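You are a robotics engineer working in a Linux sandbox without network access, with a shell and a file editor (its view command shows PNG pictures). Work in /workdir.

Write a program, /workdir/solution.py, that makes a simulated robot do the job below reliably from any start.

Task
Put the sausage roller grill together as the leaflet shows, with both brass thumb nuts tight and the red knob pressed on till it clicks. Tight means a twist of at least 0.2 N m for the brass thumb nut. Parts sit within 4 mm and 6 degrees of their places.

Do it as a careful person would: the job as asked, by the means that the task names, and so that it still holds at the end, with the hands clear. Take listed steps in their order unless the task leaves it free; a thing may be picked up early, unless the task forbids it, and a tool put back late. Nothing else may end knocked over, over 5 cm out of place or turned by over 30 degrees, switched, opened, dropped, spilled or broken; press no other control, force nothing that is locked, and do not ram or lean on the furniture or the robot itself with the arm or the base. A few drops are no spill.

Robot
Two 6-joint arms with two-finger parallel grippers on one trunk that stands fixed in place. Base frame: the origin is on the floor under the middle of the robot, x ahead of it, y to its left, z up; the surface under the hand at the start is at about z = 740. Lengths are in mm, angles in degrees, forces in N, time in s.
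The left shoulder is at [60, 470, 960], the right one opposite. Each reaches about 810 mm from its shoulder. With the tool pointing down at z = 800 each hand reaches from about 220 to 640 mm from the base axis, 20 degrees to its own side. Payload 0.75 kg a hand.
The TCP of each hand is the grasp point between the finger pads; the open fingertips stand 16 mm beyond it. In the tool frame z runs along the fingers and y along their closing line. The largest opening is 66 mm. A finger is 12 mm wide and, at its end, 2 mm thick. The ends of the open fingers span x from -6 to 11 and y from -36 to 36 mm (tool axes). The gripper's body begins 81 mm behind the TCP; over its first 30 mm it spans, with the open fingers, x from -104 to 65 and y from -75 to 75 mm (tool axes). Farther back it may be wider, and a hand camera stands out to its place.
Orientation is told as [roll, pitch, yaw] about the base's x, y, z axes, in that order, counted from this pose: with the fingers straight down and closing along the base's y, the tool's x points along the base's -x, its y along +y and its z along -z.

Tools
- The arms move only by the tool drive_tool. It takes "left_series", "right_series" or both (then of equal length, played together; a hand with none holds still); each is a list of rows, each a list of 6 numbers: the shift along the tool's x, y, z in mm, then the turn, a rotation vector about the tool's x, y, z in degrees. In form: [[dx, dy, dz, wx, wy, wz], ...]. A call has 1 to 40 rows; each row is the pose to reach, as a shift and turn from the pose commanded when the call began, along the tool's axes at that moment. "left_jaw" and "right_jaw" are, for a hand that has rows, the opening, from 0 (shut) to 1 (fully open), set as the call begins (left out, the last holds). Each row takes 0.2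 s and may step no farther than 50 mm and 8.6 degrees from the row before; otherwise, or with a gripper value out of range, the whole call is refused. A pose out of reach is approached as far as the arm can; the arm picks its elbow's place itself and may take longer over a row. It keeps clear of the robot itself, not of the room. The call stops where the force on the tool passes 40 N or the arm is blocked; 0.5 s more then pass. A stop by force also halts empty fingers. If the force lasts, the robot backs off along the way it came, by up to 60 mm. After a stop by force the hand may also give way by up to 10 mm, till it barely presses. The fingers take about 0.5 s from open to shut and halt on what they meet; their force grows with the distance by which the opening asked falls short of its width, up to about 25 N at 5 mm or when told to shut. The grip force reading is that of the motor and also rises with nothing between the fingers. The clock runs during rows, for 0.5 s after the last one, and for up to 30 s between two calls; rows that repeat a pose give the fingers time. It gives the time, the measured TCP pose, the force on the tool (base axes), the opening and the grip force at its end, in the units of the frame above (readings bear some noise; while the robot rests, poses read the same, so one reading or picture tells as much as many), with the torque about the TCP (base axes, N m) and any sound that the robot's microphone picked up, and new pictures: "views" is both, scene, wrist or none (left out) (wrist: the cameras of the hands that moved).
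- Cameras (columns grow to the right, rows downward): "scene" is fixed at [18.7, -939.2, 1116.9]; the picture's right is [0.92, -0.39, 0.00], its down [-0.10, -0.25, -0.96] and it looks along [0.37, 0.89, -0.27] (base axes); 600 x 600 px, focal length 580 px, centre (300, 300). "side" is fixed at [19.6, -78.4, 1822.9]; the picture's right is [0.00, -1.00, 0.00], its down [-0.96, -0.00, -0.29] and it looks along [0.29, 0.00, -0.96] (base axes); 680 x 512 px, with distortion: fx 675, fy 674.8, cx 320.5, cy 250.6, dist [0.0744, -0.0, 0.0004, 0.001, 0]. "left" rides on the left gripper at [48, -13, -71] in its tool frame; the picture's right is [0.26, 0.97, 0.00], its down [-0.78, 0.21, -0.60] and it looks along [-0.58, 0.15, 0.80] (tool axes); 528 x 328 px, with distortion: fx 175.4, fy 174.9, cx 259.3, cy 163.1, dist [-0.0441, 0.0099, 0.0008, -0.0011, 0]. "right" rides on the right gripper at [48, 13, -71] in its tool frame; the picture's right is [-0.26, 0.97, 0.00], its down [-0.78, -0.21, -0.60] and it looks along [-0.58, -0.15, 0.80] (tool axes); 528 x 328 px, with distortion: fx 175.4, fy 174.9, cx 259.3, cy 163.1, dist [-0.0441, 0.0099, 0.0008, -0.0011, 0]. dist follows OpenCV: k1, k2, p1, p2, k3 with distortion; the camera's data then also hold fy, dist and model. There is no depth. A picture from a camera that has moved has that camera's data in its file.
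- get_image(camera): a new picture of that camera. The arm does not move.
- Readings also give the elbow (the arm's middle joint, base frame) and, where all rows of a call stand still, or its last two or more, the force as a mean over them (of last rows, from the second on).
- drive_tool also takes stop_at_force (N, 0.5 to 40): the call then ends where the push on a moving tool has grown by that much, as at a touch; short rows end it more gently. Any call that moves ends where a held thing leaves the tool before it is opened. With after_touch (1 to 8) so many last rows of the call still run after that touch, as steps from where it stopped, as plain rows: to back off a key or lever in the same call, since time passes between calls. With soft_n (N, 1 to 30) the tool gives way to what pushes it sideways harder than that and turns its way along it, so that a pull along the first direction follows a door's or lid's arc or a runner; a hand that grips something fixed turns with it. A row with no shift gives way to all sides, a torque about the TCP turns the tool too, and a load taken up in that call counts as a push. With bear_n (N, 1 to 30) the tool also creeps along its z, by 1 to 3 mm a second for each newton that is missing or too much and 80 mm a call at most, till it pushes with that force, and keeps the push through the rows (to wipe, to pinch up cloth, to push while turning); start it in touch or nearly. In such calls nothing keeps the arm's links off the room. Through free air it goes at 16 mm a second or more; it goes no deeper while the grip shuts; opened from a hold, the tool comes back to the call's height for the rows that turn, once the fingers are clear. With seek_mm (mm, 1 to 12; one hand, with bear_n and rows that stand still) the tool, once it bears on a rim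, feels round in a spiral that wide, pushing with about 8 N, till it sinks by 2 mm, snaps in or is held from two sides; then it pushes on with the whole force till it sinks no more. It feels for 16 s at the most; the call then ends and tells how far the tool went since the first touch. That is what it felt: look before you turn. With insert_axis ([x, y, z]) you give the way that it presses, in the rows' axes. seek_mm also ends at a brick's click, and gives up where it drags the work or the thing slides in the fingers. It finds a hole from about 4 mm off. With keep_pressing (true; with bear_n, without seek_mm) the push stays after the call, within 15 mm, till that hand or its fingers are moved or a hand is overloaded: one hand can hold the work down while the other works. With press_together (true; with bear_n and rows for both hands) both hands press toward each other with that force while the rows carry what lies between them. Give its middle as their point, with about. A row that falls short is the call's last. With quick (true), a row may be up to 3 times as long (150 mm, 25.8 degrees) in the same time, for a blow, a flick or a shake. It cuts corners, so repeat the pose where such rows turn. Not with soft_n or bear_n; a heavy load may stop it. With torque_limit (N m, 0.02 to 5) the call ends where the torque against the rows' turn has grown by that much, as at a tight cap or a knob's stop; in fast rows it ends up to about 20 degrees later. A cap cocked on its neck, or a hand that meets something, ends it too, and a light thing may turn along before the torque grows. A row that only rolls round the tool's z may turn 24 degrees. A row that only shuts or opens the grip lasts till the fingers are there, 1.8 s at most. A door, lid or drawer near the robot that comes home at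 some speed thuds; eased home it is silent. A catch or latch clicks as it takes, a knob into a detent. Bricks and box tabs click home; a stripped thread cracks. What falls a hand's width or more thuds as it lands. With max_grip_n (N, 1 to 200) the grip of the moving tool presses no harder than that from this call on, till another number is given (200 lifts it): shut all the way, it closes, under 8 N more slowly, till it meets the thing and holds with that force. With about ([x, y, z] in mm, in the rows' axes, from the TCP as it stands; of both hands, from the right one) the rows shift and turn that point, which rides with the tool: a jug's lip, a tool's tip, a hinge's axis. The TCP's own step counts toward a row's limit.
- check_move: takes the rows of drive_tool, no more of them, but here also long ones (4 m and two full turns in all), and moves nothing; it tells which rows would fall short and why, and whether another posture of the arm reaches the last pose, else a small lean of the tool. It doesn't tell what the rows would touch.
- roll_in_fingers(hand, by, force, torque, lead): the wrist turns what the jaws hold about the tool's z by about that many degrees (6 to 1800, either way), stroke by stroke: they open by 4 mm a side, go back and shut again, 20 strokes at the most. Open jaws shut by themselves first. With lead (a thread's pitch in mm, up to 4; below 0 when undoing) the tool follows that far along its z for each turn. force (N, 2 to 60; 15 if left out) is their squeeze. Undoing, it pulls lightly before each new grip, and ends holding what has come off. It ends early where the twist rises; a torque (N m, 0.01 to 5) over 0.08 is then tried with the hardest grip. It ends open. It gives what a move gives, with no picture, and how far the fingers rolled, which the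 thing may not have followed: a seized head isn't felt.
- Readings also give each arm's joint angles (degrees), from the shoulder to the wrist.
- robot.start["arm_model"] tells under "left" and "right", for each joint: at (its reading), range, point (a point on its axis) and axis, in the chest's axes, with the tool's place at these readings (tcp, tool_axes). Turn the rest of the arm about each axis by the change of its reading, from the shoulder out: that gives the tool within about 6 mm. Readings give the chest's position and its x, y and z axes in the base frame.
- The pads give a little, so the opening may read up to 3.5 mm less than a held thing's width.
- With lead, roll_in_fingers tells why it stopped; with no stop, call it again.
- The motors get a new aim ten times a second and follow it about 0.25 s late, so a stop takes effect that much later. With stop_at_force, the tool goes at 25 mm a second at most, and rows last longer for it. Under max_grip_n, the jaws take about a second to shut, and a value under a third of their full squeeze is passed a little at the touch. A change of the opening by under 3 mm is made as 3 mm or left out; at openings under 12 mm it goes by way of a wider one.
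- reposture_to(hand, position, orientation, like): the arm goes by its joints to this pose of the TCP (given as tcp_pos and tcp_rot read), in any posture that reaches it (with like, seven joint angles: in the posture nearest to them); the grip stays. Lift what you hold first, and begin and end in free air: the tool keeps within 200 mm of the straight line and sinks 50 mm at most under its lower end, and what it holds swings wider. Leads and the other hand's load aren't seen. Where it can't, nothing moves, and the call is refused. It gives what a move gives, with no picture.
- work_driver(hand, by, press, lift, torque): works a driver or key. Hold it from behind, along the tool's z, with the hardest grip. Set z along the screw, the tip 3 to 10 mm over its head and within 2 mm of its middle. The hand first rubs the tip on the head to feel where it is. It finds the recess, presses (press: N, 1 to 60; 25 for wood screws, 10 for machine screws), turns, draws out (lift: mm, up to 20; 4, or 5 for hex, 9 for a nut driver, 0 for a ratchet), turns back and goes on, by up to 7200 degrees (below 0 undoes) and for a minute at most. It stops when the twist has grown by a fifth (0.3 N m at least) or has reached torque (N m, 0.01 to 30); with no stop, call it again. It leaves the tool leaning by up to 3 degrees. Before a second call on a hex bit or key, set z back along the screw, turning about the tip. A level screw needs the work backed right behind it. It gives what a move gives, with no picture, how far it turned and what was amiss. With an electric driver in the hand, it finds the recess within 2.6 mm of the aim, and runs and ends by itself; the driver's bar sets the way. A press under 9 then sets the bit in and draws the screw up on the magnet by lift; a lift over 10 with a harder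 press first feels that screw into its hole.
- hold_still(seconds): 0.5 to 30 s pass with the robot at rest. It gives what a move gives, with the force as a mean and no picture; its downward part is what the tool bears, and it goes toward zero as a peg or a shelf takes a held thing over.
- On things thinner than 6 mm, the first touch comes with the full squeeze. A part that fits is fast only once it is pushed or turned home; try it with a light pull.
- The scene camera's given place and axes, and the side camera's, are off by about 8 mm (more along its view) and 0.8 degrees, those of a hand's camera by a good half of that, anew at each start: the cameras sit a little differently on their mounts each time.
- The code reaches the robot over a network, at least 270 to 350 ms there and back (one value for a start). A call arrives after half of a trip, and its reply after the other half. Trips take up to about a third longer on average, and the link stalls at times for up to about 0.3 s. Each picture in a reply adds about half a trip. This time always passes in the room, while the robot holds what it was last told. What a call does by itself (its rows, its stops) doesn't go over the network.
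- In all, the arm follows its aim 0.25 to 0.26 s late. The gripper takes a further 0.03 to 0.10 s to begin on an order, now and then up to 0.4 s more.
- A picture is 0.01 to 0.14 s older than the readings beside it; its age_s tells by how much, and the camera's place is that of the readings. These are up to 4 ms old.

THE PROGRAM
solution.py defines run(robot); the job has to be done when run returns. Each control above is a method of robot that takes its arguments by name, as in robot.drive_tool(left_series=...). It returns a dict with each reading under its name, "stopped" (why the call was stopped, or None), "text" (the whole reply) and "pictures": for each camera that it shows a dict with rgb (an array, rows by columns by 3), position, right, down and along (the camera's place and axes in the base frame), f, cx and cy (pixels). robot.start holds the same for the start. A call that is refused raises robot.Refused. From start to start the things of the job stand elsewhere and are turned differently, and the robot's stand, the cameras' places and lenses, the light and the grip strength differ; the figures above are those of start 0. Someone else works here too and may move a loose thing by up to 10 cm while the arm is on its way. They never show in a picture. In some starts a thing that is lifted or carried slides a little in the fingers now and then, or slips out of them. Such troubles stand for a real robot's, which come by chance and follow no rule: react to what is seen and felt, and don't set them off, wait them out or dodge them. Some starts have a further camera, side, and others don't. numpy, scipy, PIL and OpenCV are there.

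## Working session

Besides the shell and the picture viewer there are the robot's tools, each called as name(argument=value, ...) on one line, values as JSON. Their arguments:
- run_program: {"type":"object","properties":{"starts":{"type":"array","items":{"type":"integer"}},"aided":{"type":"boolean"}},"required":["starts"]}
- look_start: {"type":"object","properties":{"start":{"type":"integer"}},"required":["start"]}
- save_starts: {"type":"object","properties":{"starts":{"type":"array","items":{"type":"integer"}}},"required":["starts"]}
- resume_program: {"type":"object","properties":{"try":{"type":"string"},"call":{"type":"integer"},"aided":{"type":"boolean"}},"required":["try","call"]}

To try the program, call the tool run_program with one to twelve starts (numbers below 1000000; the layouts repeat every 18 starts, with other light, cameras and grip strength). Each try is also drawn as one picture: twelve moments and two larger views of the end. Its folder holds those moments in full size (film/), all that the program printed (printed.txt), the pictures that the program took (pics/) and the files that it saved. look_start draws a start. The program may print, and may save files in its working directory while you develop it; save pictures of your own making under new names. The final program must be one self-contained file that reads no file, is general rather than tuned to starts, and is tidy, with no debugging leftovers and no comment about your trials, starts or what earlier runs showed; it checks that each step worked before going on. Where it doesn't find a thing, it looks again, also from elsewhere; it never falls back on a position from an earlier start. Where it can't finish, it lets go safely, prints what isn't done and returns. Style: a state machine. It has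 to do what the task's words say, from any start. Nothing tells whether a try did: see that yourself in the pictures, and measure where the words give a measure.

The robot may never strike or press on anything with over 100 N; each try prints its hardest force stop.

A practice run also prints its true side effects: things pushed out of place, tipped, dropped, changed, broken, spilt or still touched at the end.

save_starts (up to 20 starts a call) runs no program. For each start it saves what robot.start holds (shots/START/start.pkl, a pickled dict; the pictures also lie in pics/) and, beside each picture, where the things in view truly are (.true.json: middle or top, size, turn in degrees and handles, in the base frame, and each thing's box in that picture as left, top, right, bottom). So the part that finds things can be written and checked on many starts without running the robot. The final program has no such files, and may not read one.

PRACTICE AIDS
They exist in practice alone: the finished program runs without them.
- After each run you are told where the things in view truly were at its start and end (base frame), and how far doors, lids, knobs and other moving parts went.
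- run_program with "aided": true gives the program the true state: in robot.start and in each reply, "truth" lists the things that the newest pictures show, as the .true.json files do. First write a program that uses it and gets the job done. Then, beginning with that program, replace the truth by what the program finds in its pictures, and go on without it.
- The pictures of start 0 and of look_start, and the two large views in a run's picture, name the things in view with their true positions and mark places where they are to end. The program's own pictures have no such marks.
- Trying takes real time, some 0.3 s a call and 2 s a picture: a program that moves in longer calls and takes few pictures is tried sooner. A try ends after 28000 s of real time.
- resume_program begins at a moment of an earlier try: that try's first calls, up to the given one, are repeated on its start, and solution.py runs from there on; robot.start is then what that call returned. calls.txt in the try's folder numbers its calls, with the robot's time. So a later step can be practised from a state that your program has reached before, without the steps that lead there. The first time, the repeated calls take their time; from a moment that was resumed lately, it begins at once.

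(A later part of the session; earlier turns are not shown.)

```bash
cd /workdir; cat src/g_cell.py src/h_plan.py
```

```text
# ---------------------------------------------------------------- looking and travelling

KINDS = ["board", "cradle", "body", "pan", "bar", "bar", "knob", "nut", "nut"] + ["roller"] * 5
TRAVEL_FLOOR = BOARD_TOP + 165
CLOSE_LOOK = {"body": 320, "cradle": 360, "pan": 320, "roller": 280, "bar": 300, "nut": 170, "knob": 190}
IN_CRADLE = (0.5, 2, 0.3, 0.3, 0.3, 0.5)
SIGHT = unit([-0.19, 0, 1])
VIEW_SPOTS = [(-20, 0), (-20, 280), (-50, -330), (-140, -110), (90, -380), (-140, 140), (-150, -440), (100, -140), (100, 140),
              (-150, 420), (30, -530), (100, 420)]


class Cell:
    """Both arms in the world that they know."""

    def __init__(self, robot):
        self.sounds = []
        self.left, self.right = self.arms = Arm(robot, "left", self.sounds), Arm(robot, "right", self.sounds)
        self.left.partner, self.right.partner = self.right, self.left
        self.world, self.looker, self.attempt, self.failures = World(self.arms, KINDS), None, None, []
        self.board, self.cradle, self.body = (self.world.all(kind)[0] for kind in ("board", "cradle", "body"))
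        for arm in self.arms:
            self.world.find_fingers(arm)

    def load(self, arm):
        return next((thing for thing in self.world.things if thing.holder is arm), None)

    def clearance(self, arm, pose, opening, ignore=()):
        """The least gap that the hand would leave to the things around it."""
        others = [(thing.shape, thing.pose) for thing in self.world.known() if thing not in ignore and thing.holder is not arm]
        return gap_between(arm.outfit(pose, opening), others + [(ROOM, self.board.pose)] * self.board.known)

    def travel(self, arm, pose, alone=False, **options):
        """Goes up, over everything on the board, and down to a pose."""
        def raised(pose):
            load = [(thing.shape, pose @ thing.local) for thing in self.world.things if thing.holder is arm]
            lowest = min(apply(place, shape.skin)[:, 2].min() for shape, place in arm.outfit(pose) + load)
            return shifted(pose, max(0.0, TRAVEL_FLOOR - lowest) * Z)

        if not alone and norm((arm.partner.pose - pose)[:2, 3]) < 340:
            self.park(arm.partner)
        way = [arm.begin()]
        for goal, straight in ((raised(arm.pose), True), (raised(pose), False), (pose, True)):
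            if norm(difference(goal, arm.placed(way[-1]))) > 0.5:
                leg = arm.route(way[-1], goal, straight)
                way += leg if straight else [np.clip(arm.solve(raised(arm.placed(joints))), *JOINT_RANGE.T) for joints in leg]
        arm.follow(way[1:], **options)

    def park(self, arm):
        pose = frame((330, 420 * arm.side, 1040), pointing(-15 * arm.side))
        if norm((arm.pose - pose)[:3, 3]) > 40:
            self.travel(arm, pose, alone=True)

    def viewpoint(self, arm, target, distance):
        """A pose, as steep as may be, from which a target shows clear of the fingers."""
        away = target - arm.shoulder[:3, 3]
        ways = sorted(itertools.product(range(-4, 57, 4), (1, 0.85, 0.7)), key=lambda way: way[0] - 100 * way[1])
        for tilt, share in ways:
            rotation = pointing(-15 * arm.side, tilt, np.arctan2(away[1], away[0]) / RAD)
            pose = frame(target - rotation @ (share * distance * SIGHT + arm.mount[:3, 3]), rotation)
            if arm.margin(pose) > 8 and self.clearance(arm, pose, OPEN) > 15:
                return pose
        return None

    def look(self, arm, thing=None, doubt=UNMOVED):
        """Takes a picture, and tells whether a part that may have moved was seen in it."""
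        self.looker = arm
        arm.take_picture()
        self.world.observe(arm, thing)
        for t in self.world.known():  # DEV
            if thing not in (t, t.holder) and t.seen > 25 and t.agreement < 0.33: log(f'      ODD {t.kind} {t.agreement:.2f}/{t.seen:.0f}')
        return thing is None or self.world.track(arm, thing, doubt)

    def mind(self, thing):
        """Follows the body or the cradle where it no longer fits the newest picture."""
        if thing.seen > 40 and thing.agreement < 0.45:
            if not self.world.track(self.looker, thing, LIKELY_UNMOVED) or thing.agreement < 0.24:
                raise Trouble(f"the {thing.kind} has been moved")

    def view(self, target, distance, *sought):
        """Looks at a place from above with the free hand that is nearer, and tells whether that worked."""
        for arm in sorted(self.arms, key=lambda arm: norm(arm.shoulder[:3, 3] - target) + 30 * arm.side):
            pose = None if self.load(arm) else self.viewpoint(arm, target, distance)
            if pose is not None:
                self.travel(arm, pose, jaw=OPEN)
                return self.look(arm, *sought)
        return False

    def find_board(self):
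        """Has each hand in turn look over the whole board, which shows how its arm is set."""
        for arm in (self.right, self.left):
            for x, y, tilt in itertools.product((260, 320), (170, 280, 60), (6, 13)):
                self.travel(arm, frame((x, y * arm.side, 1100), pointing(-15 * arm.side, tilt)), jaw=OPEN)
                arm.take_picture()
                self.world.observe(arm, self.board)
                if self.world.find_board(arm):
                    self.looker = arm
                    break
            else:
                raise Trouble("the board was not found")

    def spot(self, thing):
        """Looks for a part in the newest picture, and makes sure of it from right above."""
        if not self.world.find(self.looker, thing):
            return False
        thing.known = False
        log('    spotted', thing.kind, thing.middle.round(), f'{thing.agreement:.2f}/{thing.seen:.0f}')
        return self.view(thing.middle, CLOSE_LOOK[thing.kind]) and self.world.find(self.looker, thing)

    def locate(self, thing):
        """Looks for a part all over the board, beginning where it was last."""
        spots = [apply(self.board.pose, (x, y, 0)) for x, y in VIEW_SPOTS]
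        if thing.met:
            last = np.r_[thing.middle[:2], BOARD_TOP]
            spots = [last] + sorted(spots, key=lambda spot: norm(spot - last))
        thing.known, thing.local, thing.holder = False, thing.pose, None
        fresh = norm(difference(self.looker.reading, self.looker.seen_from)) < 1
        if fresh and thing is not self.body and self.spot(thing):
            return
        for distance, spot in itertools.product((370, 260), spots):
            if self.view(spot, distance) and self.spot(thing):
                return
        raise Trouble(f"the {thing.kind} was not found")

    def confirm(self, thing, doubt=MAY_HAVE_MOVED):
        """Sees whether a part is still about where it was, and looks for it if not."""
        if not (thing.known and self.view(thing.middle, CLOSE_LOOK[thing.kind], thing, doubt._replace(needed=0.45))):
            self.locate(thing)

    def tell_ends(self, knob):
        """Sees which end of a standing knob is up: only the lower one has a bore, which is dark."""
        self.confirm(knob)
        if abs(knob.pose[2, 2]) > 0.9:
            picture, top = self.looker.picture, knob.middle + KNOB_HEIGHT / 2 * Z
            rings = np.array([top + radius * heading(angle) for radius in (1, 10) for angle in range(0, 360, 45)])
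            pixels = picture.project(apply(inverse(self.looker.camera), rings))
            middle, around = picture.read(picture.rgb, pixels.reshape(2, -1, 2))[..., 0]
            log('  ends', middle.round(), around.round(), knob.pose[2, 2].round())
            if (middle.min() < 0.55 * np.median(around)) == (knob.pose[2, 2] > 0):
                knob.local = knob.local @ frame(KNOB_HEIGHT * Z, turn(180 * X))

    def survey(self):
        self.find_board()
        for roller, seat in zip(self.world.all("roller"), SEATS):
            self.world.put(roller, seat, IN_CRADLE, self.cradle)
        for thing in self.world.things:
            if not thing.known:
                self.locate(thing)
                log('  located', thing.kind, thing.middle.round(), round(yaw_of(thing.pose)), round(angle_between(thing.pose[:3, 2], Z)), f'{thing.agreement:.2f}/{thing.seen:.0f}')


# ---------------------------------------------------------------- choosing grips

Grip = collections.namedtuple("Grip", "pose width cost")
Stance = collections.namedtuple("Stance", "cost arm grip place", defaults=(np.inf, None, None, None))
STANDOFF, PICK_LIFT, PICK_SPARE, NUT_GAPE = 45.0, 30.0, 14.0, 42.0
by_cost = operator.itemgetter(0)


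def grips_at(kind, point, closing, width, depth, leans, cost=0.0, pad=PAD_MIDDLE, signs=(1,)):
    """Grips from above on a point of a part, leaning about the closing line, with the tips a depth below it."""
    for lean, sign in itertools.product(leans, signs):
        approach = turn(lean * closing) @ -Z
        rotation = np.c_[np.cross(sign * closing, approach), sign * closing, approach]
        beyond = min(depth, (depth - 5 * abs(np.sin(lean * RAD))) / max(abs(np.cos(lean * RAD)), 0.1))
        pose = frame(point - rotation @ (pad, 0, FINGERTIP - beyond), rotation)
        if gap_between([(HAND, pose)], [(SHAPES[kind], np.eye(4))]) > 5:
            yield Grip(pose, width, cost)


def pokes_at(point, azimuths, cost=0.0):
    """Ways to have the tips of the shut fingers at a point."""
    for yaw, (tilt, azimuth) in itertools.product(range(0, 360, 90), [(0, 0), *itertools.product(range(6, 49, 6), azimuths)]):
        rotation = pointing(yaw, tilt, azimuth)
        yield Grip(frame(point - rotation @ (PAD_MIDDLE + 1, 0, FINGERTIP), rotation), 0.0, cost)


def spins(axis, step):
    return [frame(rotation=turn(angle * axis)) for angle in range(0, 360, step)]


GRIPS = {"pan": [*grips_at("pan", np.array([-104.7, 0, 11]), X, 26.1, 7, range(-45, 46, 5), signs=(1, -1)),
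                 *grips_at("pan", np.array([93, 0, 10.5]), X, 2.5, 7.5, range(-30, 31, 5), 2.0, signs=(1, -1))],
         "roller": [grip for s in (0, -10, 10, -20, 20) for grip in
                    grips_at("roller", s * Y, X, 25, 7, range(-40, 41, 10), (s / 14) ** 2)],
         "bar": [grip for s in (0, -20, 20, -40, 40) for grip in
                 grips_at("bar", np.array([s, 0, 7]), Y, 15.4, 5.5, range(-50, 51, 10), (s / 25) ** 2)],
         "nut": [*grips_at("nut", 11.5 * Z, Y, 26, 7.5, range(-130, 131, 5), pad=0),
                 *grips_at("nut", 11.5 * Z, Y, 26, 4, range(130, 231, 5), 1.0)],
         "knob": [*grips_at("knob", 15 * Z, Y, 35, 8, range(-130, 131, 5), pad=1),
                  *grips_at("knob", 11 * Z, Y, 35, 8, range(125, 236, 5), 1.0),
                  *grips_at("knob", 18.5 * Z, Y, 35, 3.5, range(-30, 31, 3), 1.5, pad=2)]}
POKES = {"pan": [*pokes_at(np.array([-126, 0, 9]), range(0, 360, 45)), *pokes_at(np.array([80, 0, 8]), range(0, 360, 45), 0.5)],
         "knob": [*pokes_at((KNOB_HEIGHT + 3) * Z, (0,))]}
SYMMETRIES = {"pan": [np.eye(4)], "bar": spins(Z, 180), "nut": spins(Z, 15), "knob": spins(Z, 10),
              "roller": [flip @ spin for flip in spins(Z, 180) for spin in spins(Y, 10)]}
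YAW_PERIOD = {"pan": 360, "roller": 180, "bar": 180, "nut": 1, "knob": 1}


def gape(grip, spare):
    """The opening that leaves a part free; the gripper cannot go straight to a narrow one."""
    return max(grip.width + spare, 13.0) if grip.width else 0.0


def effort(arm, *poses, steepest=62):
    """How awkward the first pose is for an arm; infinite where it cannot take them all."""
    wrist = poses[0][:3, 3] - HAND_LENGTH * poses[0][:3, 2] - arm.shoulder[:3, 3]
    if poses[0][2, 2] > -np.cos(steepest * RAD) or wrist @ wrist > (UPPER_ARM + FOREARM + 10) ** 2:
        return np.inf
    joints = np.array([arm.solve(pose) for pose in poses])
    margins = np.minimum(joints - JOINT_RANGE[:, 0], JOINT_RANGE[:, 1] - joints).min(0)
    if margins.min() < 4 or np.ptp(joints, axis=0).max() > 50 or not all(map(arm.keeps_off_trunk, poses)):
        return np.inf
    lean, stretch = angle_between(poses[0][:3, 2], -Z), max(0, -40 - joints[:2, 2].min())
    return (lean / 22) ** 2 + (stretch / 12) ** 2 + (np.maximum(0, 20 - margins) ** 2).sum() / 100 + abs(joints[0, 5]) / 400


class Planner:
    """Finds the grips, and the changes of grip, that take a part from where it is to its place."""

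    def __init__(self, cell, thing):
        self.cell, self.thing = cell, thing

    def offers(self, grips):
        return [Stance(grip.cost, arm, grip) for arm in self.cell.arms for grip in grips]

    def best(self, offers, pose, lift=PICK_LIFT, spare=PICK_SPARE):
        """Which arm and grip suit the part best at a pose, with room to lift it and to come and go."""
        ranked = []
        for (cost, arm, grip, _), symmetry in itertools.product(offers, SYMMETRIES[self.thing.kind]):
            tool = pose @ symmetry @ grip.pose
            cost += effort(arm, tool, shifted(tool, lift * Z), shifted(tool, -STANDOFF * tool[:3, 2]))
            cost += 2.5 * sum(other is arm and norm(difference(tool, failed)) < 16 for other, failed in self.cell.failures)
            ranked.append(Stance(cost, arm, grip, pose @ symmetry))
        best = Stance()
        for cost, arm, grip, place in sorted(ranked, key=by_cost):
            if cost >= best.cost:
                break
            tool, opening = place @ grip.pose, gape(grip, spare)
            gap = self.cell.clearance(arm, tool, opening, [self.thing])
            cost += max(0, 5 - gap) ** 2 / 12
            ways = tool @ frame(-10 * Z), tool @ frame(-28 * Z), shifted(tool, lift / 2 * Z)
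            if gap > -0.5 and cost < best.cost:
                if all(self.cell.clearance(arm, way, opening, [self.thing]) > min(gap, 3) - 1 for way in ways):
                    best = Stance(cost, arm, grip, place)
        return best

    def each(self, pose, weight, *room):
        """For each arm and grip that can have the part at a pose, the best stance."""
        found = (self.best([offer._replace(cost=0)], pose, *room) for offer in self.offers(GRIPS[self.thing.kind]))
        return [stance._replace(cost=weight * (stance.cost + stance.grip.cost)) for stance in found if stance.arm]

    def meeting(self, giver, taker):
        """Poses of the part as each hand holds it, for passing it from one to the other in the air."""
        give, take = giver.grip, taker.grip
        apart = []
        for symmetry in SYMMETRIES[self.thing.kind]:
            other = symmetry @ take.pose
            tips, wrists = (norm(apply(give.pose, along * Z) - apply(other, along * Z)) for along in (9, -HAND_LENGTH))
            if tips > 24 and 190 < wrists < 400:
                gap = gap_between(giver.arm.outfit(give.pose, give.width + 14), taker.arm.outfit(other, take.width + 24))
                if gap > 7:
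                    apart.append((max(0, 14 - gap) / 5, symmetry))
        best = (np.inf, None, None)
        rolls = range(-60, 61, 15) if self.thing.kind == "roller" else (0,)
        for x, yaw, roll in itertools.product((340, 400), range(0, 360, 20), rolls if apart else ()):
            place = frame((x, 0, TRAVEL_FLOOR + 30), turn(yaw * Z) @ turn(roll * Y))
            held = place @ give.pose
            first = effort(giver.arm, held, held @ frame(-80 * Z), steepest=75)
            for cost, symmetry in apart if first < best[0] else ():
                tool = place @ symmetry @ take.pose
                if (apply(tool, -HAND_LENGTH * Z) - apply(held, -HAND_LENGTH * Z))[1] * taker.arm.side > 100:
                    cost += first + effort(taker.arm, tool, tool @ frame(-80 * Z), steepest=75)
                    best = min(best, (cost, place, place @ symmetry), key=by_cost)
        return best[1:]

    def free_spots(self, arms, roll=0):
        """Poses on the board, clear of everything else and well apart, the handiest for some arms first."""
        board, thing, taken = self.cell.board, self.thing, []
        others = [(other.shape, other.pose) for other in self.cell.world.known() if other not in (thing, board)]
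        turns = [turn(yaw * Z) @ turn(roll * X) for yaw in range(0, 360 if roll else YAW_PERIOD[thing.kind], 90)]
        spots, border = [], 25 if roll == 90 or thing.kind == "roller" else 4
        for rotation in turns:
            skin = thing.shape.skin @ rotation.T
            room, height = BOARD_HALF - np.abs(skin[:, :2]).max(0) - border, -skin[:, 2].min()
            spots += [board.pose @ frame((x, y, height), rotation) for x in range(-144, 145, 12) for y in range(-420, 421, 15)
                      if abs(x) < room[0] and abs(y) < room[1]]
        spots.sort(key=lambda spot: 0.1 * norm(spot[:3, 3] - thing.position)
                   + sum(max(60, abs(norm(spot[:3, 3] - arm.shoulder[:3, 3]) - 460)) for arm in arms))
        for least, spot in itertools.product((12, 4), spots):
            if all(norm(difference(spot, other)) > 35 for other in taken) and gap_between([(thing.shape, spot)], others) > least:
                taken.append(spot)
                yield spot

    def cradle_spots(self):
        """The empty seats of the cradle, where a roller cannot run away."""
        others = [other.position for other in self.cell.world.all("roller") if other is not self.thing]
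        spots = [self.cell.cradle.pose @ seat for seat in SEATS if self.thing.kind == "roller"]
        return [spot for spot in spots if all(norm(spot[:3, 3] - other) > 40 for other in others)]

    def way_station(self, picks, takers, spots):
        """The cheapest plan that puts the part down at one of some spots, where one of the takers can have it."""
        best = (np.inf, None)
        doubled = [[stance._replace(cost=2 * stance.cost) for stance in side] for side in (picks, takers)]
        for spot in spots:
            down, up = (self.best(side, spot) for side in doubled)
            if down.arm and up.arm:
                pick = next(pick for pick in picks if pick.arm is down.arm and pick.grip is down.grip)
                best = min(best, ((down.cost + up.cost) / 2, [pick, down, None]), key=by_cost)
        return best

    def plan(self, goals, lift, spare, detour):
        """The stance for picking the part up and those that follow it, for the cheapest of some (cost, goal) pairs.

        The last is None where the part is to be put down on the way, which costs a detour. Gives None if there is no way.
        """
        picks = self.each(self.thing.pose, 0.5)
        places = [place._replace(cost=place.cost + cost) for cost, goal in goals for place in self.each(goal, 1.5, lift, spare)]
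        pairs = sorted(((pick.cost + place.cost, pick, place) for pick in picks for place in places), key=by_cost)
        best = next(((cost, [pick, place]) for cost, pick, place in pairs if pick.arm is place.arm and pick.grip is place.grip),
                    (np.inf, None))
        for cost, pick, place in pairs if self.thing.kind not in ("nut", "knob") else ():
            if cost + 5 < best[0] and pick.arm is not place.arm:
                give, take = self.meeting(pick, place)
                if give is not None:
                    best = cost + 5, [pick, pick._replace(place=give), place._replace(place=take), place]
        if pairs and best[0] > pairs[0][0] + detour and (self.thing.kind != "roller" or not best[1]):
            arms = [stance.arm for stance in pairs[0][1:]]
            cost, plan = self.way_station(picks, places, itertools.islice(self.free_spots(arms), 8))
            best = min(best, (cost + detour, plan), key=by_cost)
        fallen = picks and angle_between(self.thing.pose[:3, 2], Z) > 10
        if fallen and (self.thing.kind == "knob" or self.thing.kind == "nut" and not best[1]):
            return self.righting(picks) or best[1]
        return best[1]

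    def righting(self, picks):
        """A plan that lays a fallen part down a step nearer to upright, or else where there is room to tip it."""
        for roll, least, most in ((0, 0, 53), (90, 0, 53), (180, 124, 146)):
            takers = self.offers([grip for grip in GRIPS[self.thing.kind] if least <= angle_between(grip.pose[:3, 2], -Z) < most])
            plan = self.way_station(picks, takers, itertools.islice(self.free_spots([picks[0].arm], roll), 16))[1]
            if plan:
                return plan
        return None

    def set_aside(self, arm):
        """Where the arm can put down the part that it holds, which may have to swing between the pads as it lands."""
        pad = frame((PAD_MIDDLE, 0, FINGERTIP - 4))
        swings = [(angle, pad @ frame(rotation=turn(angle * Y)) @ inverse(pad)) for angle in range(-75, 76, 15)]
        offers = [Stance((angle / 12) ** 2, arm, Grip(inverse(swung @ self.thing.local), arm.gripped, 0)) for angle, swung in swings]
        free = list(itertools.islice(self.free_spots([arm]), 10))
        for spots, height in [(self.cradle_spots(), 0), *itertools.product([free], (0, 5, 10, 20, 40))]:
            stance = min((self.best(offers, shifted(spot, height * Z)) for spot in spots), key=by_cost, default=Stance())
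            if stance.arm:
                return stance
        raise Trouble(f"there is no room to put the {self.thing.kind} down")

    def strokes(self, seat):
        """For screwing: the arm, the grip, and the angles about the stud between which that grip can turn."""
        runs, angles = [], np.arange(-360, 361, 6)
        for _, arm, grip, _ in self.offers([grip for grip in GRIPS["nut"] if grip.pose[2, 2] < -0.5]):
            tools = [seat @ flat(0, 0, 0, angle) @ grip.pose for angle in angles[:60]]
            free = [effort(arm, tool, shifted(tool, 9 * Z)) < np.inf and arm.solve(shifted(tool, 6 * Z))[2] > -54
                    and self.cell.clearance(arm, tool, NUT_GAPE, [self.thing]) > 1 for tool in tools]
            lean = angle_between(grip.pose[:3, 2], -Z)
            for fine, run in itertools.groupby(range(len(angles)), key=lambda index: free[index % 60]):
                run = angles[list(run)]
                half = min(np.ptp(run) / 2, 180 if lean < 1 else 54)
                if fine and half > 10:
                    runs.append((lean - 2 * half, arm, grip, run.mean() + half, run.mean() - half))
        if not runs:
            raise Trouble("the nut cannot be reached for screwing")
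        return min(runs, key=by_cost)[1:]
```

```bash
cd /workdir; cat src/i_handling.py src/j_fitting.py
```

```text
# ---------------------------------------------------------------- picking up, passing on and putting down

IN_HAND, THIN = np.array([1.0, 0.3, 1.0, 0.7, 2.0, 0.7]), 6.0


class Handler(Cell):
    """Takes parts up, and changes the grip on them."""

    def close_in(self, thing, stance):
        """From the standoff: brings the open fingers round a part and shuts them on it."""
        arm, grip = stance.arm, stance.grip
        arm.move(*(thing.pose @ grip.pose @ frame(-back * Z) for back in (STANDOFF - 8, 14)), speed=0.5)
        if not self.look(arm, thing):
            raise Trouble(f"the {thing.kind} is no longer between the fingers")
        arm.move(thing.pose @ grip.pose, speed=0.15)
        arm.settle(thing.pose @ grip.pose, within=(0.9, 0.9, 1.5))
        tool = inverse(thing.pose) @ arm.pose
        if norm((tool - grip.pose)[:3, 3]) > 4:
            raise Trouble(f"the fingers did not get to the {thing.kind}")
        arm.grip(0, rows=4)
        log('  gripped', thing.kind, arm.opening, difference(tool, grip.pose).round(1))
        if not -4 < arm.opening - grip.width < 2.5:
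            raise Trouble(f"the grip on the {thing.kind} missed")
        closing, arm.gripped = grip.pose[:3, 1], arm.opening
        tool = frame(tool[:3, 3] - closing * (closing @ (tool - grip.pose)[:3, 3]), swing(tool[:3, 1], closing) @ tool[:3, :3])
        self.world.put(thing, inverse(tool), IN_HAND, arm)

    def pick(self, thing, stance):
        arm, grip = stance.arm, stance.grip
        thing.local = thing.local @ inverse(thing.pose) @ stance.place
        self.attempt = arm, stance.place @ grip.pose
        self.travel(arm, stance.place @ grip.pose @ frame(-STANDOFF * Z), jaw=gape(grip, PICK_SPARE))
        if not self.look(arm, thing, MAY_HAVE_MOVED):
            raise Trouble(f"the {thing.kind} has been moved")
        if self.clearance(arm, thing.pose @ grip.pose, gape(grip, PICK_SPARE), [thing]) < -2:
            raise Trouble(f"there is no room for the fingers at the {thing.kind}")
        self.close_in(thing, stance)
        arm.move(shifted(arm.pose, PICK_LIFT * Z), speed=0.4)
        self.check_load(thing)

    def check_load(self, thing):
        """Sees how a part lies in the fingers by now. The pan may sag where it is held by its wall, which does no harm."""
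        arm = thing.holder
        if arm.lost_hold:
            raise Dropped(f"the {thing.kind} is no longer in the fingers")
        if arm.gripped < THIN:
            self.look(arm, thing, MAY_HAVE_SLID._replace(needed=0.48))
        elif not self.look(arm, thing, MAY_HAVE_SLID):
            raise Trouble(f"the {thing.kind} has shifted in the fingers")

    def let_go(self, thing, opening, holder=None):
        """Opens the fingers, wider than asked where there is room, and draws them back."""
        arm = thing.holder
        self.world.attach(thing, holder)
        roomy = [wider for wider in opening + np.array([4, 9, 14]) if self.clearance(arm, arm.pose, wider, [thing]) > 2.5]
        arm.grip(max(roomy, default=opening))
        arm.move(arm.pose @ frame(-STANDOFF * Z), speed=0.5)

    def hand_over(self, thing, give, take):
        giver, taker = give.arm, take.arm
        held, wanted = give.place @ inverse(thing.local), take.place @ take.grip.pose
        self.travel(taker, shifted(wanted @ frame(-80 * Z), 90 * taker.side * Y), alone=True, jaw=take.grip.width + 24)
        self.travel(giver, shifted(held, 70 * giver.side * Y), alone=True)
        giver.move(held)
        self.check_load(thing)
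        thing.local = thing.local @ inverse(give.place) @ take.place
        if gap_between(giver.outfit(), taker.outfit(thing.pose @ take.grip.pose)) < 2:
            raise Trouble(f"the {thing.kind} has slid too far to be passed on")
        taker.move(thing.pose @ take.grip.pose @ frame(-80 * Z), thing.pose @ take.grip.pose @ frame(-STANDOFF * Z))
        if not self.look(taker, thing, MAY_HAVE_SLID):
            raise Trouble(f"the {thing.kind} was not seen in the other hand")
        self.close_in(thing, take)
        giver.grip(give.grip.width + 16)
        giver.move(giver.pose @ frame(-70 * Z), shifted(giver.pose @ frame(-80 * Z), 90 * giver.side * Y))
        self.check_load(thing)
        self.park(giver)

    def put_down(self, thing, stance):
        arm, tool = stance.arm, stance.place @ stance.grip.pose
        lowest = apply(tool @ thing.local, thing.shape.skin)[:, 2].min()
        self.travel(arm, shifted(tool, max(BOARD_TOP + 25 - lowest, 10) * Z))
        if self.look(arm, thing, MAY_HAVE_SLID) and norm(difference(tool @ thing.local, stance.place)[3:]) < 8:
            tool = stance.place @ inverse(thing.local)
        if arm.move(shifted(tool, -1 * Z), speed=0.15, stop_at_force=25):
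            arm.settle(tool, within=(1.5, 1.5, 1.5), tries=3)
        place = shifted(stance.place, (arm.pose - tool)[:3, 3] * (1, 1, 0))
        self.let_go(thing, gape(stance.grip, 12))
        self.world.put(thing, place, resting(2, 1.5))
        if not self.look(arm, thing, MAY_HAVE_MOVED):
            self.locate(thing)

    def back_off(self, arm):
        """Opens a hand that carries nothing, and draws it back from whatever it is at."""
        if not self.load(arm):
            if arm.opening > 5:
                arm.grip(min(arm.opening + 8, OPEN))
            arm.move(arm.pose @ frame(-STANDOFF * Z), speed=0.5)


# ---------------------------------------------------------------- fitting parts to the body

# For each kind: the room to lift it, the spare opening to let it go, the heights of the rims that it has to pass, the points
# on it that have to be in line there, their play along the body's axes, and how loosely the part lies once it is let go.
Fit = collections.namedtuple("Fit", "lift spare rims points play loose")
FITS = {"pan": Fit(70, 6, (WALL_TOP, LIP_TOP), rectangle((94, 77)), (1.6, 1.0, 3.0), (2, 1, 0, 0, 0, 0.4)),
        "roller": Fit(42, 4, (WALL_TOP + 10.5,), (-78 * Y, 78 * Y), (1.8, 0.7, 3.0), (0.5, 0.5, 0, 0, 0, 0)),
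        "bar": Fit(32, 8, (STUD_TOP, PIN_TOP), (-STUD_X * X, STUD_X * X), (0.8, 0.8, 3.0), (0.3, 0.3, 0, 0, 0, 0)),
        "nut": Fit(14, 8, (STUD_TOP,), (0 * X,), (0.6, 0.6, 2.2), (0, 0, 1.5, 1, 1, 0)),
        "knob": Fit(18, 7, (SPINDLE[2],), (0 * X,), (0.6, 0.6, 2.2), (0, 0, 2.5, 1, 1, 0))}
NUDGES = [0 * X, 0 * X] + [heading(angle) for angle in (90, 270, 0, 180)]
ON_ITS_STUD = Doubt([(0.1, 0.1, 0.8, 0.2, 0.2, 0)], 0.3, 0.0)
PAN_PUSH, KNOB_PUSHES = 6, (16, 22, 28)
PITCH, THREAD = 1.0, 6.5
SNUG, FIRM, TIGHT, ENOUGH_SIGNS = 0.15, 0.26, 0.36, 3


class Fitter(Handler):
    """Lowers parts into their places, and makes them fast."""

    def tool_for(self, thing, place):
        """The pose of the tool that has the part in it at a place on the body."""
        return self.body.pose @ place @ inverse(thing.local)

    def misses(self, thing, place):
        """How far the part's leading points are from where they would be at a place, along the body's axes."""
        points = FITS[thing.kind].points
        return apply(inverse(self.body.pose) @ thing.pose, points) - apply(place, points)

    def sits(self, thing, place, within):
        """Whether a part is within so much of a place on the body, whichever way round it lies."""
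        if thing.kind != "roller" and angle_between(thing.pose[:3, 2], self.body.pose[:3, 2]) > 5:
            return False
        return any((np.abs(self.misses(thing, place @ symmetry)) < within).all() for symmetry in SYMMETRIES[thing.kind])

    def arrive(self, thing, place):
        """Brings the held part to a pose high over the body, and sees the body past it."""
        arm = thing.holder
        self.travel(arm, self.tool_for(thing, place))
        self.check_load(thing)
        self.mind(self.body)
        aside = 25 * unit(arm.pose[:3, 1] * (1, 1, 0))
        for side in (1, -1):
            pose = shifted(self.tool_for(thing, place), side * aside + 8 * Z)
            if self.body.seen < 45 and arm.margin(pose) > 12:
                arm.move(pose, speed=0.5)
                self.look(arm)
                self.mind(self.body)
                log('  aside', side, f'{self.body.agreement:.2f}/{self.body.seen:.0f}')

    def steer(self, thing, place):
        """Brings the held part to a pose over the body, by sight."""
        arm, fit = thing.holder, FITS[thing.kind]
        arm.move(self.tool_for(thing, place), speed=0.25)
        for _ in range(3):
            arm.settle(self.tool_for(thing, place), fit.play, apply(thing.local, fit.points), self.body.pose[:3, :3], 4)
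            self.check_load(thing)
            self.mind(self.body)
            log('  steer', self.misses(thing, place).round(1).tolist(), f'{self.body.agreement:.2f}/{self.body.seen:.0f}')
            if np.linalg.norm(self.misses(thing, place) / fit.play, axis=1).max() < 1.6:
                return

    def pass_rim(self, thing, stance, rim):
        """Lowers the held part past a rim. Where it lands on it, feels around for the way in, then tries a little aside."""
        arm, place, height = stance.arm, stance.place, rim - stance.place[2, 3]
        for nudge in NUDGES:
            tool, swung = self.tool_for(thing, place), norm(turn_vector(thing.local @ stance.grip.pose))
            if swung > 22 or arm.margin(tool) < 0 or self.clearance(arm, tool, arm.opening, [thing]) < -2.5:
                raise Trouble(f"the {thing.kind} lies too badly in the fingers")
            self.steer(thing, shifted(place, nudge + (height + 3.5) * Z))
            below = self.tool_for(thing, shifted(place, nudge + max(height - 8, min(height - 6.5, -1.5)) * Z))
            for width, deeper in ((1, 0), (2, 4)):
                arm.wiggle(shifted(below, -deeper * Z), width)
                self.check_load(thing)
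                log('  lowered', (self.misses(thing, place) - height * Z).round(1).tolist(), arm.force)
                if self.misses(thing, place)[:, 2].max() < height - 2.5:
                    return
            arm.move(shifted(arm.pose, (height + 6 - self.misses(thing, place)[:, 2].min()) * Z), speed=0.25)
        raise Trouble(f"the {thing.kind} would not go in")

    def insert(self, thing, stance):
        """Brings the held part to the stance's place on the body and lets it go there."""
        arm, fit, place = thing.holder, FITS[thing.kind], stance.place
        self.attempt = arm, self.body.pose @ place @ stance.grip.pose
        self.arrive(thing, shifted(place, (fit.rims[0] + 26 - place[2, 3]) * Z))
        for rim in fit.rims:
            if rim != LIP_TOP or place[0, 3] > -8:
                self.pass_rim(thing, stance, rim)
        while (height := self.misses(thing, place)[:, 2].max()) > 1.5:
            arm.wiggle(self.tool_for(thing, shifted(place, max(height - 16, -1) * Z)), 0.5, rows=8)
            log('  down', self.misses(thing, place).round(1).tolist(), arm.force)
            if self.misses(thing, place)[:, 2].max() > height - 1.5:
                break
        self.let_go(thing, gape(stance.grip, fit.spare), self.body)
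        self.world.put(thing, place, fit.loose, self.body)
        return self.look(arm, thing, LIKELY_SEATED)

    def poke(self, thing, pose):
        """Brings the shut fingers to where they can push a part, and gives the arm."""
        planner = Planner(self, thing)
        stance = planner.best(planner.offers(POKES[thing.kind]), pose, 10)
        if not stance.arm:
            raise Trouble(f"the {thing.kind} cannot be reached for pushing")
        arm, tool = stance.arm, inverse(pose) @ stance.place @ stance.grip.pose
        self.attempt = arm, stance.place @ stance.grip.pose
        log('poke', arm.name, angle_between(stance.grip.pose[:3, 2], -Z), stance.grip.pose[:3, 3])
        self.travel(arm, thing.pose @ tool @ frame(-STANDOFF * Z), jaw=0)
        self.look(arm)
        arm.move(thing.pose @ tool, speed=0.25)
        arm.settle(thing.pose @ tool, within=(1.2, 1.2, 1.5))
        return arm

    def slide_home(self, pan, seat):
        """Pushes the pan along the bay up to the lip."""
        arm, ahead = self.poke(pan, self.body.pose @ seat), self.body.pose[:3, 0]
        gaps = (gap_between(arm.outfit(shifted(arm.pose, step * ahead)), [(pan.shape, pan.pose)]) for step in range(30))
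        free = next((step for step, gap in enumerate(gaps) if gap < 0.5), 0)
        start, way = arm.pose, -self.misses(pan, seat)[:, 0].mean()
        arm.move(shifted(start, (free + way - 1) * ahead), speed=0.15)
        log('  pushed', free, way, (arm.pose - start)[:3, 3] @ ahead, arm.force)
        pushed = np.clip((arm.push(PAN_PUSH * ahead) - start)[:3, 3] @ ahead - free, 0, way)
        log('  pushed', free, way, pushed)
        arm.move(shifted(arm.pose, -7 * ahead), shifted(arm.pose, -7 * ahead) @ frame(-STANDOFF * Z), speed=0.5)
        self.world.put(pan, shifted(pan.local, pushed * X), FITS["pan"].loose, self.body)
        self.look(arm, pan, LIKELY_SEATED)

    def press(self, knob):
        """Presses the knob down with the fingertips, harder each time, and tells whether it has clicked."""
        arm = self.poke(knob, knob.pose)
        before = arm.pose
        for push in KNOB_PUSHES:
            reached = arm.push(-push * Z)
            log('  pressed', difference(reached, before).round(1), arm.sounds)
            if self.clicked() or norm((reached - before)[:2, 3]) > 9:
                break
        arm.move(shifted(arm.pose, 6 * Z), before @ frame(-STANDOFF * Z), speed=0.5)
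        self.world.loosen(knob, FITS["knob"].loose)
        self.look(arm, knob, LIKELY_SEATED)
        return self.clicked()

    def clicked(self):
        return any(re.search("snap|click", sound) for sound in self.sounds)

    def screw(self, nut, seat):
        """Turns a nut down its stud, stroke by stroke, and tells whether it got tight.

        An upright hand measures the twist. A leaning one cannot, so it turns the resisting nut on till the pads slip,
        which takes a greater twist than is asked.
        """
        arm, grip, first, last = Planner(self, nut).strokes(self.body.pose @ seat)
        log('strokes', arm.name, angle_between(grip.pose[:3, 2], -Z), first, last)

        def tool(angle, height):
            return self.body.pose @ seat @ flat(0, 0, height, angle) @ grip.pose

        def angle_now():
            middle = (first + last) / 2
            return middle + wrap(yaw_of(inverse(tool(middle, 0) @ inverse(grip.pose)) @ arm.pose @ inverse(grip.pose)))

        def arc(end, height, lead=0.0):
            arm.begin()
            angles = np.linspace(angle_now(), end, int(abs(end - angle_now()) / 8) + 2)
            return [arm.solve(tool(angle, height + lead * (angle - angles[0]) / 360)) for angle in angles[1:]]

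        def tighten(height):
            """Turns on in small steps, and counts the twists that are well over what is asked."""
            signs = 0
            for angle in np.arange(angle_now() - 4, max(last, angle_now() - 40) - 1, -4):
                arm.follow([arm.solve(tool(angle, height))] * 2)
                twist = arm.torque @ arm.reading[:3, 2] / grip.pose[2, 2]
                log(f'    tighten {angle:.0f}', difference(arm.pose, tool(angle, height)).round(1), arm.force, arm.torque, round(twist, 2), arm.opening)
                signs += ENOUGH_SIGNS if twist > TIGHT else twist > FIRM
                if signs >= ENOUGH_SIGNS:
                    break
            return signs

        def stroke(height):
            """Turns the gripped nut, and gives the number of signs that it is tight."""
            end = max(last, first - 44) if nut.signs_of_tightness else last
            resists = not arm.follow(arc(end, height, PITCH), torque_limit=SNUG)
            slipped = norm((arm.pose - tool(angle_now(), height))[:2, 3]) > 4
            log(f'  stroke h {height:.1f} {nut.agreement:.2f} w {arm.opening} to {angle_now():.0f}', difference(arm.pose, tool(angle_now(), height))[:3].round(1), arm.force, arm.torque, resists, slipped)
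            if height > 2.5 or not (resists or slipped):
                return 0
            if resists and angle_between(grip.pose[:3, 2], -Z) < 8:
                return tighten(height)
            if not slipped:
                arm.follow(arc(max(last, angle_now() - 24), height))
                log(f'    forced {angle_now():.0f}', difference(arm.pose, tool(angle_now(), height)).round(1), arm.force, arm.torque, arm.opening)
            return 1

        self.attempt = arm, tool(first, THREAD)
        self.travel(arm, tool(first, THREAD) @ frame(-STANDOFF * Z), jaw=NUT_GAPE)
        self.look(arm, nut, LIKELY_SEATED)
        self.mind(self.body)
        arm.move(tool(first, self.misses(nut, seat)[0, 2]), speed=0.25)
        turned, tight = 0, False
        while not tight and turned < 360 * (THREAD / PITCH + 3):
            if not (self.look(arm, nut, ON_ITS_STUD) or self.world.track(arm, self.body, LIKELY_UNMOVED)):
                raise Trouble("the nut is no longer between the fingers")
            height = float(np.clip(self.misses(nut, seat)[0, 2], 0, THREAD + 2))
            arm.settle(tool(first, height), within=(0.9, 0.9, 1.5))
            log('  at', difference(arm.pose, tool(first, height)).round(1))
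            if norm((arm.pose - tool(first, height))[:3, 3]) > 3.5:
                raise Trouble("the fingers did not get to the nut")
            arm.grip(0, rows=4)
            if abs(arm.opening - grip.width) > 3:
                raise Trouble("the grip on the nut missed")
            nut.signs_of_tightness += stroke(height)
            turned, tight = turned + first - last, nut.signs_of_tightness >= ENOUGH_SIGNS
            height = max(0, height - PITCH * (first - angle_now()) / 360)
            self.world.put(nut, shifted(seat, height * Z), (0.3, 0.3, 0.5, 0.5, 0.5, 0.1), self.body)
            arm.grip(NUT_GAPE)
            if not tight:
                arm.follow(arc(first, height))
        arm.move(arm.pose @ frame(-STANDOFF * Z), speed=0.5)
        self.look(arm, nut, LIKELY_SEATED)
        return tight
```

```bash
cd /workdir; cat src/k_machine.py build.py stub.sh
```

```text
# ---------------------------------------------------------------- the state machine

# A step of the leaflet: the part's seat on the body, the (cost, shift) pairs at which it may be let go,
# and how far from its seat, along the body's axes, a part may be that only needs pushing or turning home.
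Step = collections.namedtuple("Step", "name kind seat releases slack")
PAN_SEAT, KNOB_SEAT = frame((-1, BAY_MIDDLE, BAY_FLOOR)), frame((*SPINDLE[:2], 61.5))
SEATED, MOST_TRIES = (3.0, 3.0, 2.8), 8


def leaflet(back_first):
    yield Step("the pan", "pan", PAN_SEAT, ((0, -1.5 * X), (1.5, -10 * X), (2.5, -42 * X)), (70, 5, 4))
    for number, x in enumerate(SLOTS[::-1] if back_first else SLOTS, 1):
        yield Step(f"roller {number}", "roller", frame((x, BAY_MIDDLE, SLOT_BOTTOM + PIN_RADIUS)), ((0, 0 * X),), SEATED)
    for number, y in enumerate(WALLS, 1):
        yield Step(f"bar {number}", "bar", frame((0, y, WALL_TOP)), ((0, 0 * X),), SEATED)
    for number, y in enumerate(WALLS, 1):
        yield Step(f"nut {number}", "nut", frame((-STUD_X, y, WALL_TOP + BAR_HEIGHT)), ((0, THREAD * Z),), (2.5, 2.5, 10.5))
    yield Step("the knob", "knob", KNOB_SEAT, ((0, 1.5 * Z), (2, 7.5 * Z)), (2.5, 2.5, 10))


class Assembly(Fitter):
    """Each state is a method that gives the next state."""

    def __init__(self, robot):
        super().__init__(robot)
        self.refused, self.steps, self.fitted = robot.Refused, list(leaflet(True)), []
        self.thing, self.stance, self.trouble = None, None, None
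        self.tries, self.detours = 0, 0

    @property
    def step(self):
        return self.steps[0]

    def run(self):
        state = self.take_stock
        while state:
            log('==', state.__name__, self.steps[:1] and self.step.name, self.left.reply['t'], 'call', self.left.robot.n)
            try:
                state = state()
            except (Trouble, self.refused) as trouble:
                print(f"Trouble in {state.__name__}: {trouble}")
                log(f"TROUBLE in {state.__name__}: {trouble}")
                self.trouble, self.tries = trouble, self.tries + 1
                self.failures += [self.attempt] if self.attempt else []
                self.attempt = None
                save(self.left.robot, f'trouble{self.left.robot.n}', self)
                state = self.recover if self.tries < MOST_TRIES else self.withdraw if self.tries < MOST_TRIES + 3 else self.report

    def take_stock(self):
        self.survey()
        self.steps = list(leaflet(self.body.pose[:2, 0] @ (1, 0.5) > 0))
        if ONLY: self.steps = [s for s in self.steps if s.name in ONLY or s.kind in ONLY]
        return self.choose

    def choose(self):
        """Takes on the next step, with the nearest part that can be brought to its place."""
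        self.thing, self.attempt, self.failures, self.tries, self.detours = None, None, [], 0, 0
        if self.steps: save(self.left.robot, self.step.name.replace(' ', ''), self)
        return self.fetch if self.steps else self.inspect

    def fetch(self):
        fit, seat = FITS[self.step.kind], self.body.pose @ self.step.seat
        loose = [thing for thing in self.world.all(self.step.kind) if thing not in self.fitted]
        goals = [(cost, self.body.pose @ shifted(self.step.seat, shift)) for cost, shift in self.step.releases]
        for self.thing in sorted(loose, key=lambda thing: (thing is not self.thing, norm(thing.position - seat[:3, 3]))):
            if not self.thing.known:
                self.locate(self.thing)
            if self.thing.kind == "knob":
                self.tell_ends(self.thing)
            plan = Planner(self, self.thing).plan(goals, fit.lift, fit.spare, 3 + 8 * self.detours)
            if plan and (plan[-1] or self.detours < MOST_TRIES):
                break
        else:
            raise Trouble(f"no way was found to bring {self.step.name} to its place")
        pick, *changes, place = plan
        log('plan', [(s.arm.name[0], round(angle_between((s.place @ s.grip.pose)[:3, 2], -Z)), s.grip.pose[:3, 3].round().tolist()) for s in plan if s])
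        self.stance = place and place._replace(place=inverse(self.body.pose) @ place.place)
        self.pick(self.thing, pick)
        if not place:
            self.detours += 1
            self.put_down(self.thing, *changes)
            return self.fetch
        if changes:
            self.hand_over(self.thing, *changes)
        return self.fit

    def fit(self):
        thing = self.thing
        self.sounds.clear()
        seen = self.insert(thing, self.stance)
        log('  released', seen, self.misses(thing, self.stance.place).round(1).tolist())
        if not (seen and self.sits(thing, self.step.seat, self.step.slack)):
            self.confirm(thing, LIKELY_SEATED)
            log('  confirmed', self.misses(thing, self.stance.place).round(1).tolist())
            if not self.sits(thing, self.step.seat, self.step.slack):
                raise Trouble(f"{self.step.name} is not in its place")
        save(self.left.robot, self.step.name.replace(' ', '') + 'in', self)
        return self.fasten

    def fasten(self):
        thing, seat = self.thing, self.step.seat
        if thing.kind == "pan" and not self.sits(thing, seat, (2.5, 5, 4)):
            self.slide_home(thing, seat)
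        if thing.kind == "nut" and not self.screw(thing, seat):
            raise Trouble(f"{self.step.name} did not get tight")
        if thing.kind == "knob" and not self.press(thing):
            raise Trouble("the knob did not click")
        return self.check

    def check(self):
        thing, seat = self.thing, self.step.seat
        if not self.sits(thing, seat, SEATED):
            self.confirm(thing, LIKELY_SEATED)
        log('  checked', (thing.local[:3, 3] - seat[:3, 3]).round(1))
        if not self.sits(thing, seat, SEATED):
            raise Trouble(f"{self.step.name} is not home")
        print(f"Done: {self.steps.pop(0).name}")
        self.fitted.append(thing)
        return self.choose

    def inspect(self):
        """Nothing holds the pan, so at the end it is seen to once more."""
        (pan,) = self.world.all("pan")
        self.confirm(self.body)
        if self.world.track(self.looker, pan, LIKELY_SEATED) and not self.sits(pan, PAN_SEAT, SEATED):
            self.slide_home(pan, PAN_SEAT)
        log('  inspected', self.misses(pan, PAN_SEAT).round(1).tolist())
        return self.withdraw

    def free_hands(self):
        """Gets both hands clear, and puts down what one still carries."""
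        for arm in self.arms:
            load = self.load(arm)
            if load and (isinstance(self.trouble, Dropped) or arm.lost_hold):
                self.world.attach(load, None)
                load.known = False
        for arm in sorted(self.arms, key=lambda arm: bool(self.load(arm))):
            self.back_off(arm)
            load = self.load(arm)
            if load:
                self.put_down(load, Planner(self, load).set_aside(arm))

    def found_at_seat(self, thing):
        """Whether a part that is nowhere on the board has dropped into its place."""
        place = shifted(self.step.seat, self.step.releases[0][1])
        places = [self.body.pose @ shifted(place, -back * X) for back in np.arange(0, self.step.slack[0] + 5, 10)]
        return (self.view(places[0][:3, 3], CLOSE_LOOK[thing.kind])
                and self.world.choose(self.looker, thing, [(place, resting(3, 1)) for place in places], 0.62))

    def recover(self):
        """After a trouble: sees anew where the body and the part are, and goes on from there."""
        self.free_hands()
        if not all(thing.met for thing in self.world.things):
            return self.take_stock
        self.confirm(self.body)
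        if not self.thing:
            return self.fetch if self.steps else self.withdraw
        if self.thing.holder is self.cradle:
            self.confirm(self.cradle)
        try:
            self.confirm(self.thing, LIKELY_SEATED if self.thing.holder is self.body else MAY_HAVE_MOVED)
        except Trouble:
            if not self.found_at_seat(self.thing):
                raise
        if self.sits(self.thing, self.step.seat, self.step.slack):
            self.world.attach(self.thing, self.body)
            return self.fasten
        return self.fetch

    def withdraw(self):
        if self.steps:
            self.free_hands()
        for arm in self.arms:
            self.park(arm)
        return self.report

    def report(self):
        print("Not done: " + ", ".join(step.name for step in self.steps) if self.steps else "The grill is put together.")


def run(robot):
    Assembly(robot).run()
"""concatenate src/*.py into solution.py without the development lines"""
import ast,glob,re,sys
src=''.join(open(f).read() for f in sorted(glob.glob('/workdir/src/[a-z]_*.py')))
out=[]
for line in src.split('\n'):
    if re.search(r'\blog\(|\bsave\(|\bONLY\b|last_edges|# DEV',line): continue
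    out.append(line)
text='\n'.join(out)
ast.parse(text)
open(sys.argv[1] if len(sys.argv)>1 else '/workdir/solution.py','w').write(text)
print(len(out),'lines')
printf "import sys;sys.path.insert(0,'/workdir/dev')\nfrom env import *\n" > /workdir/solution.py
```

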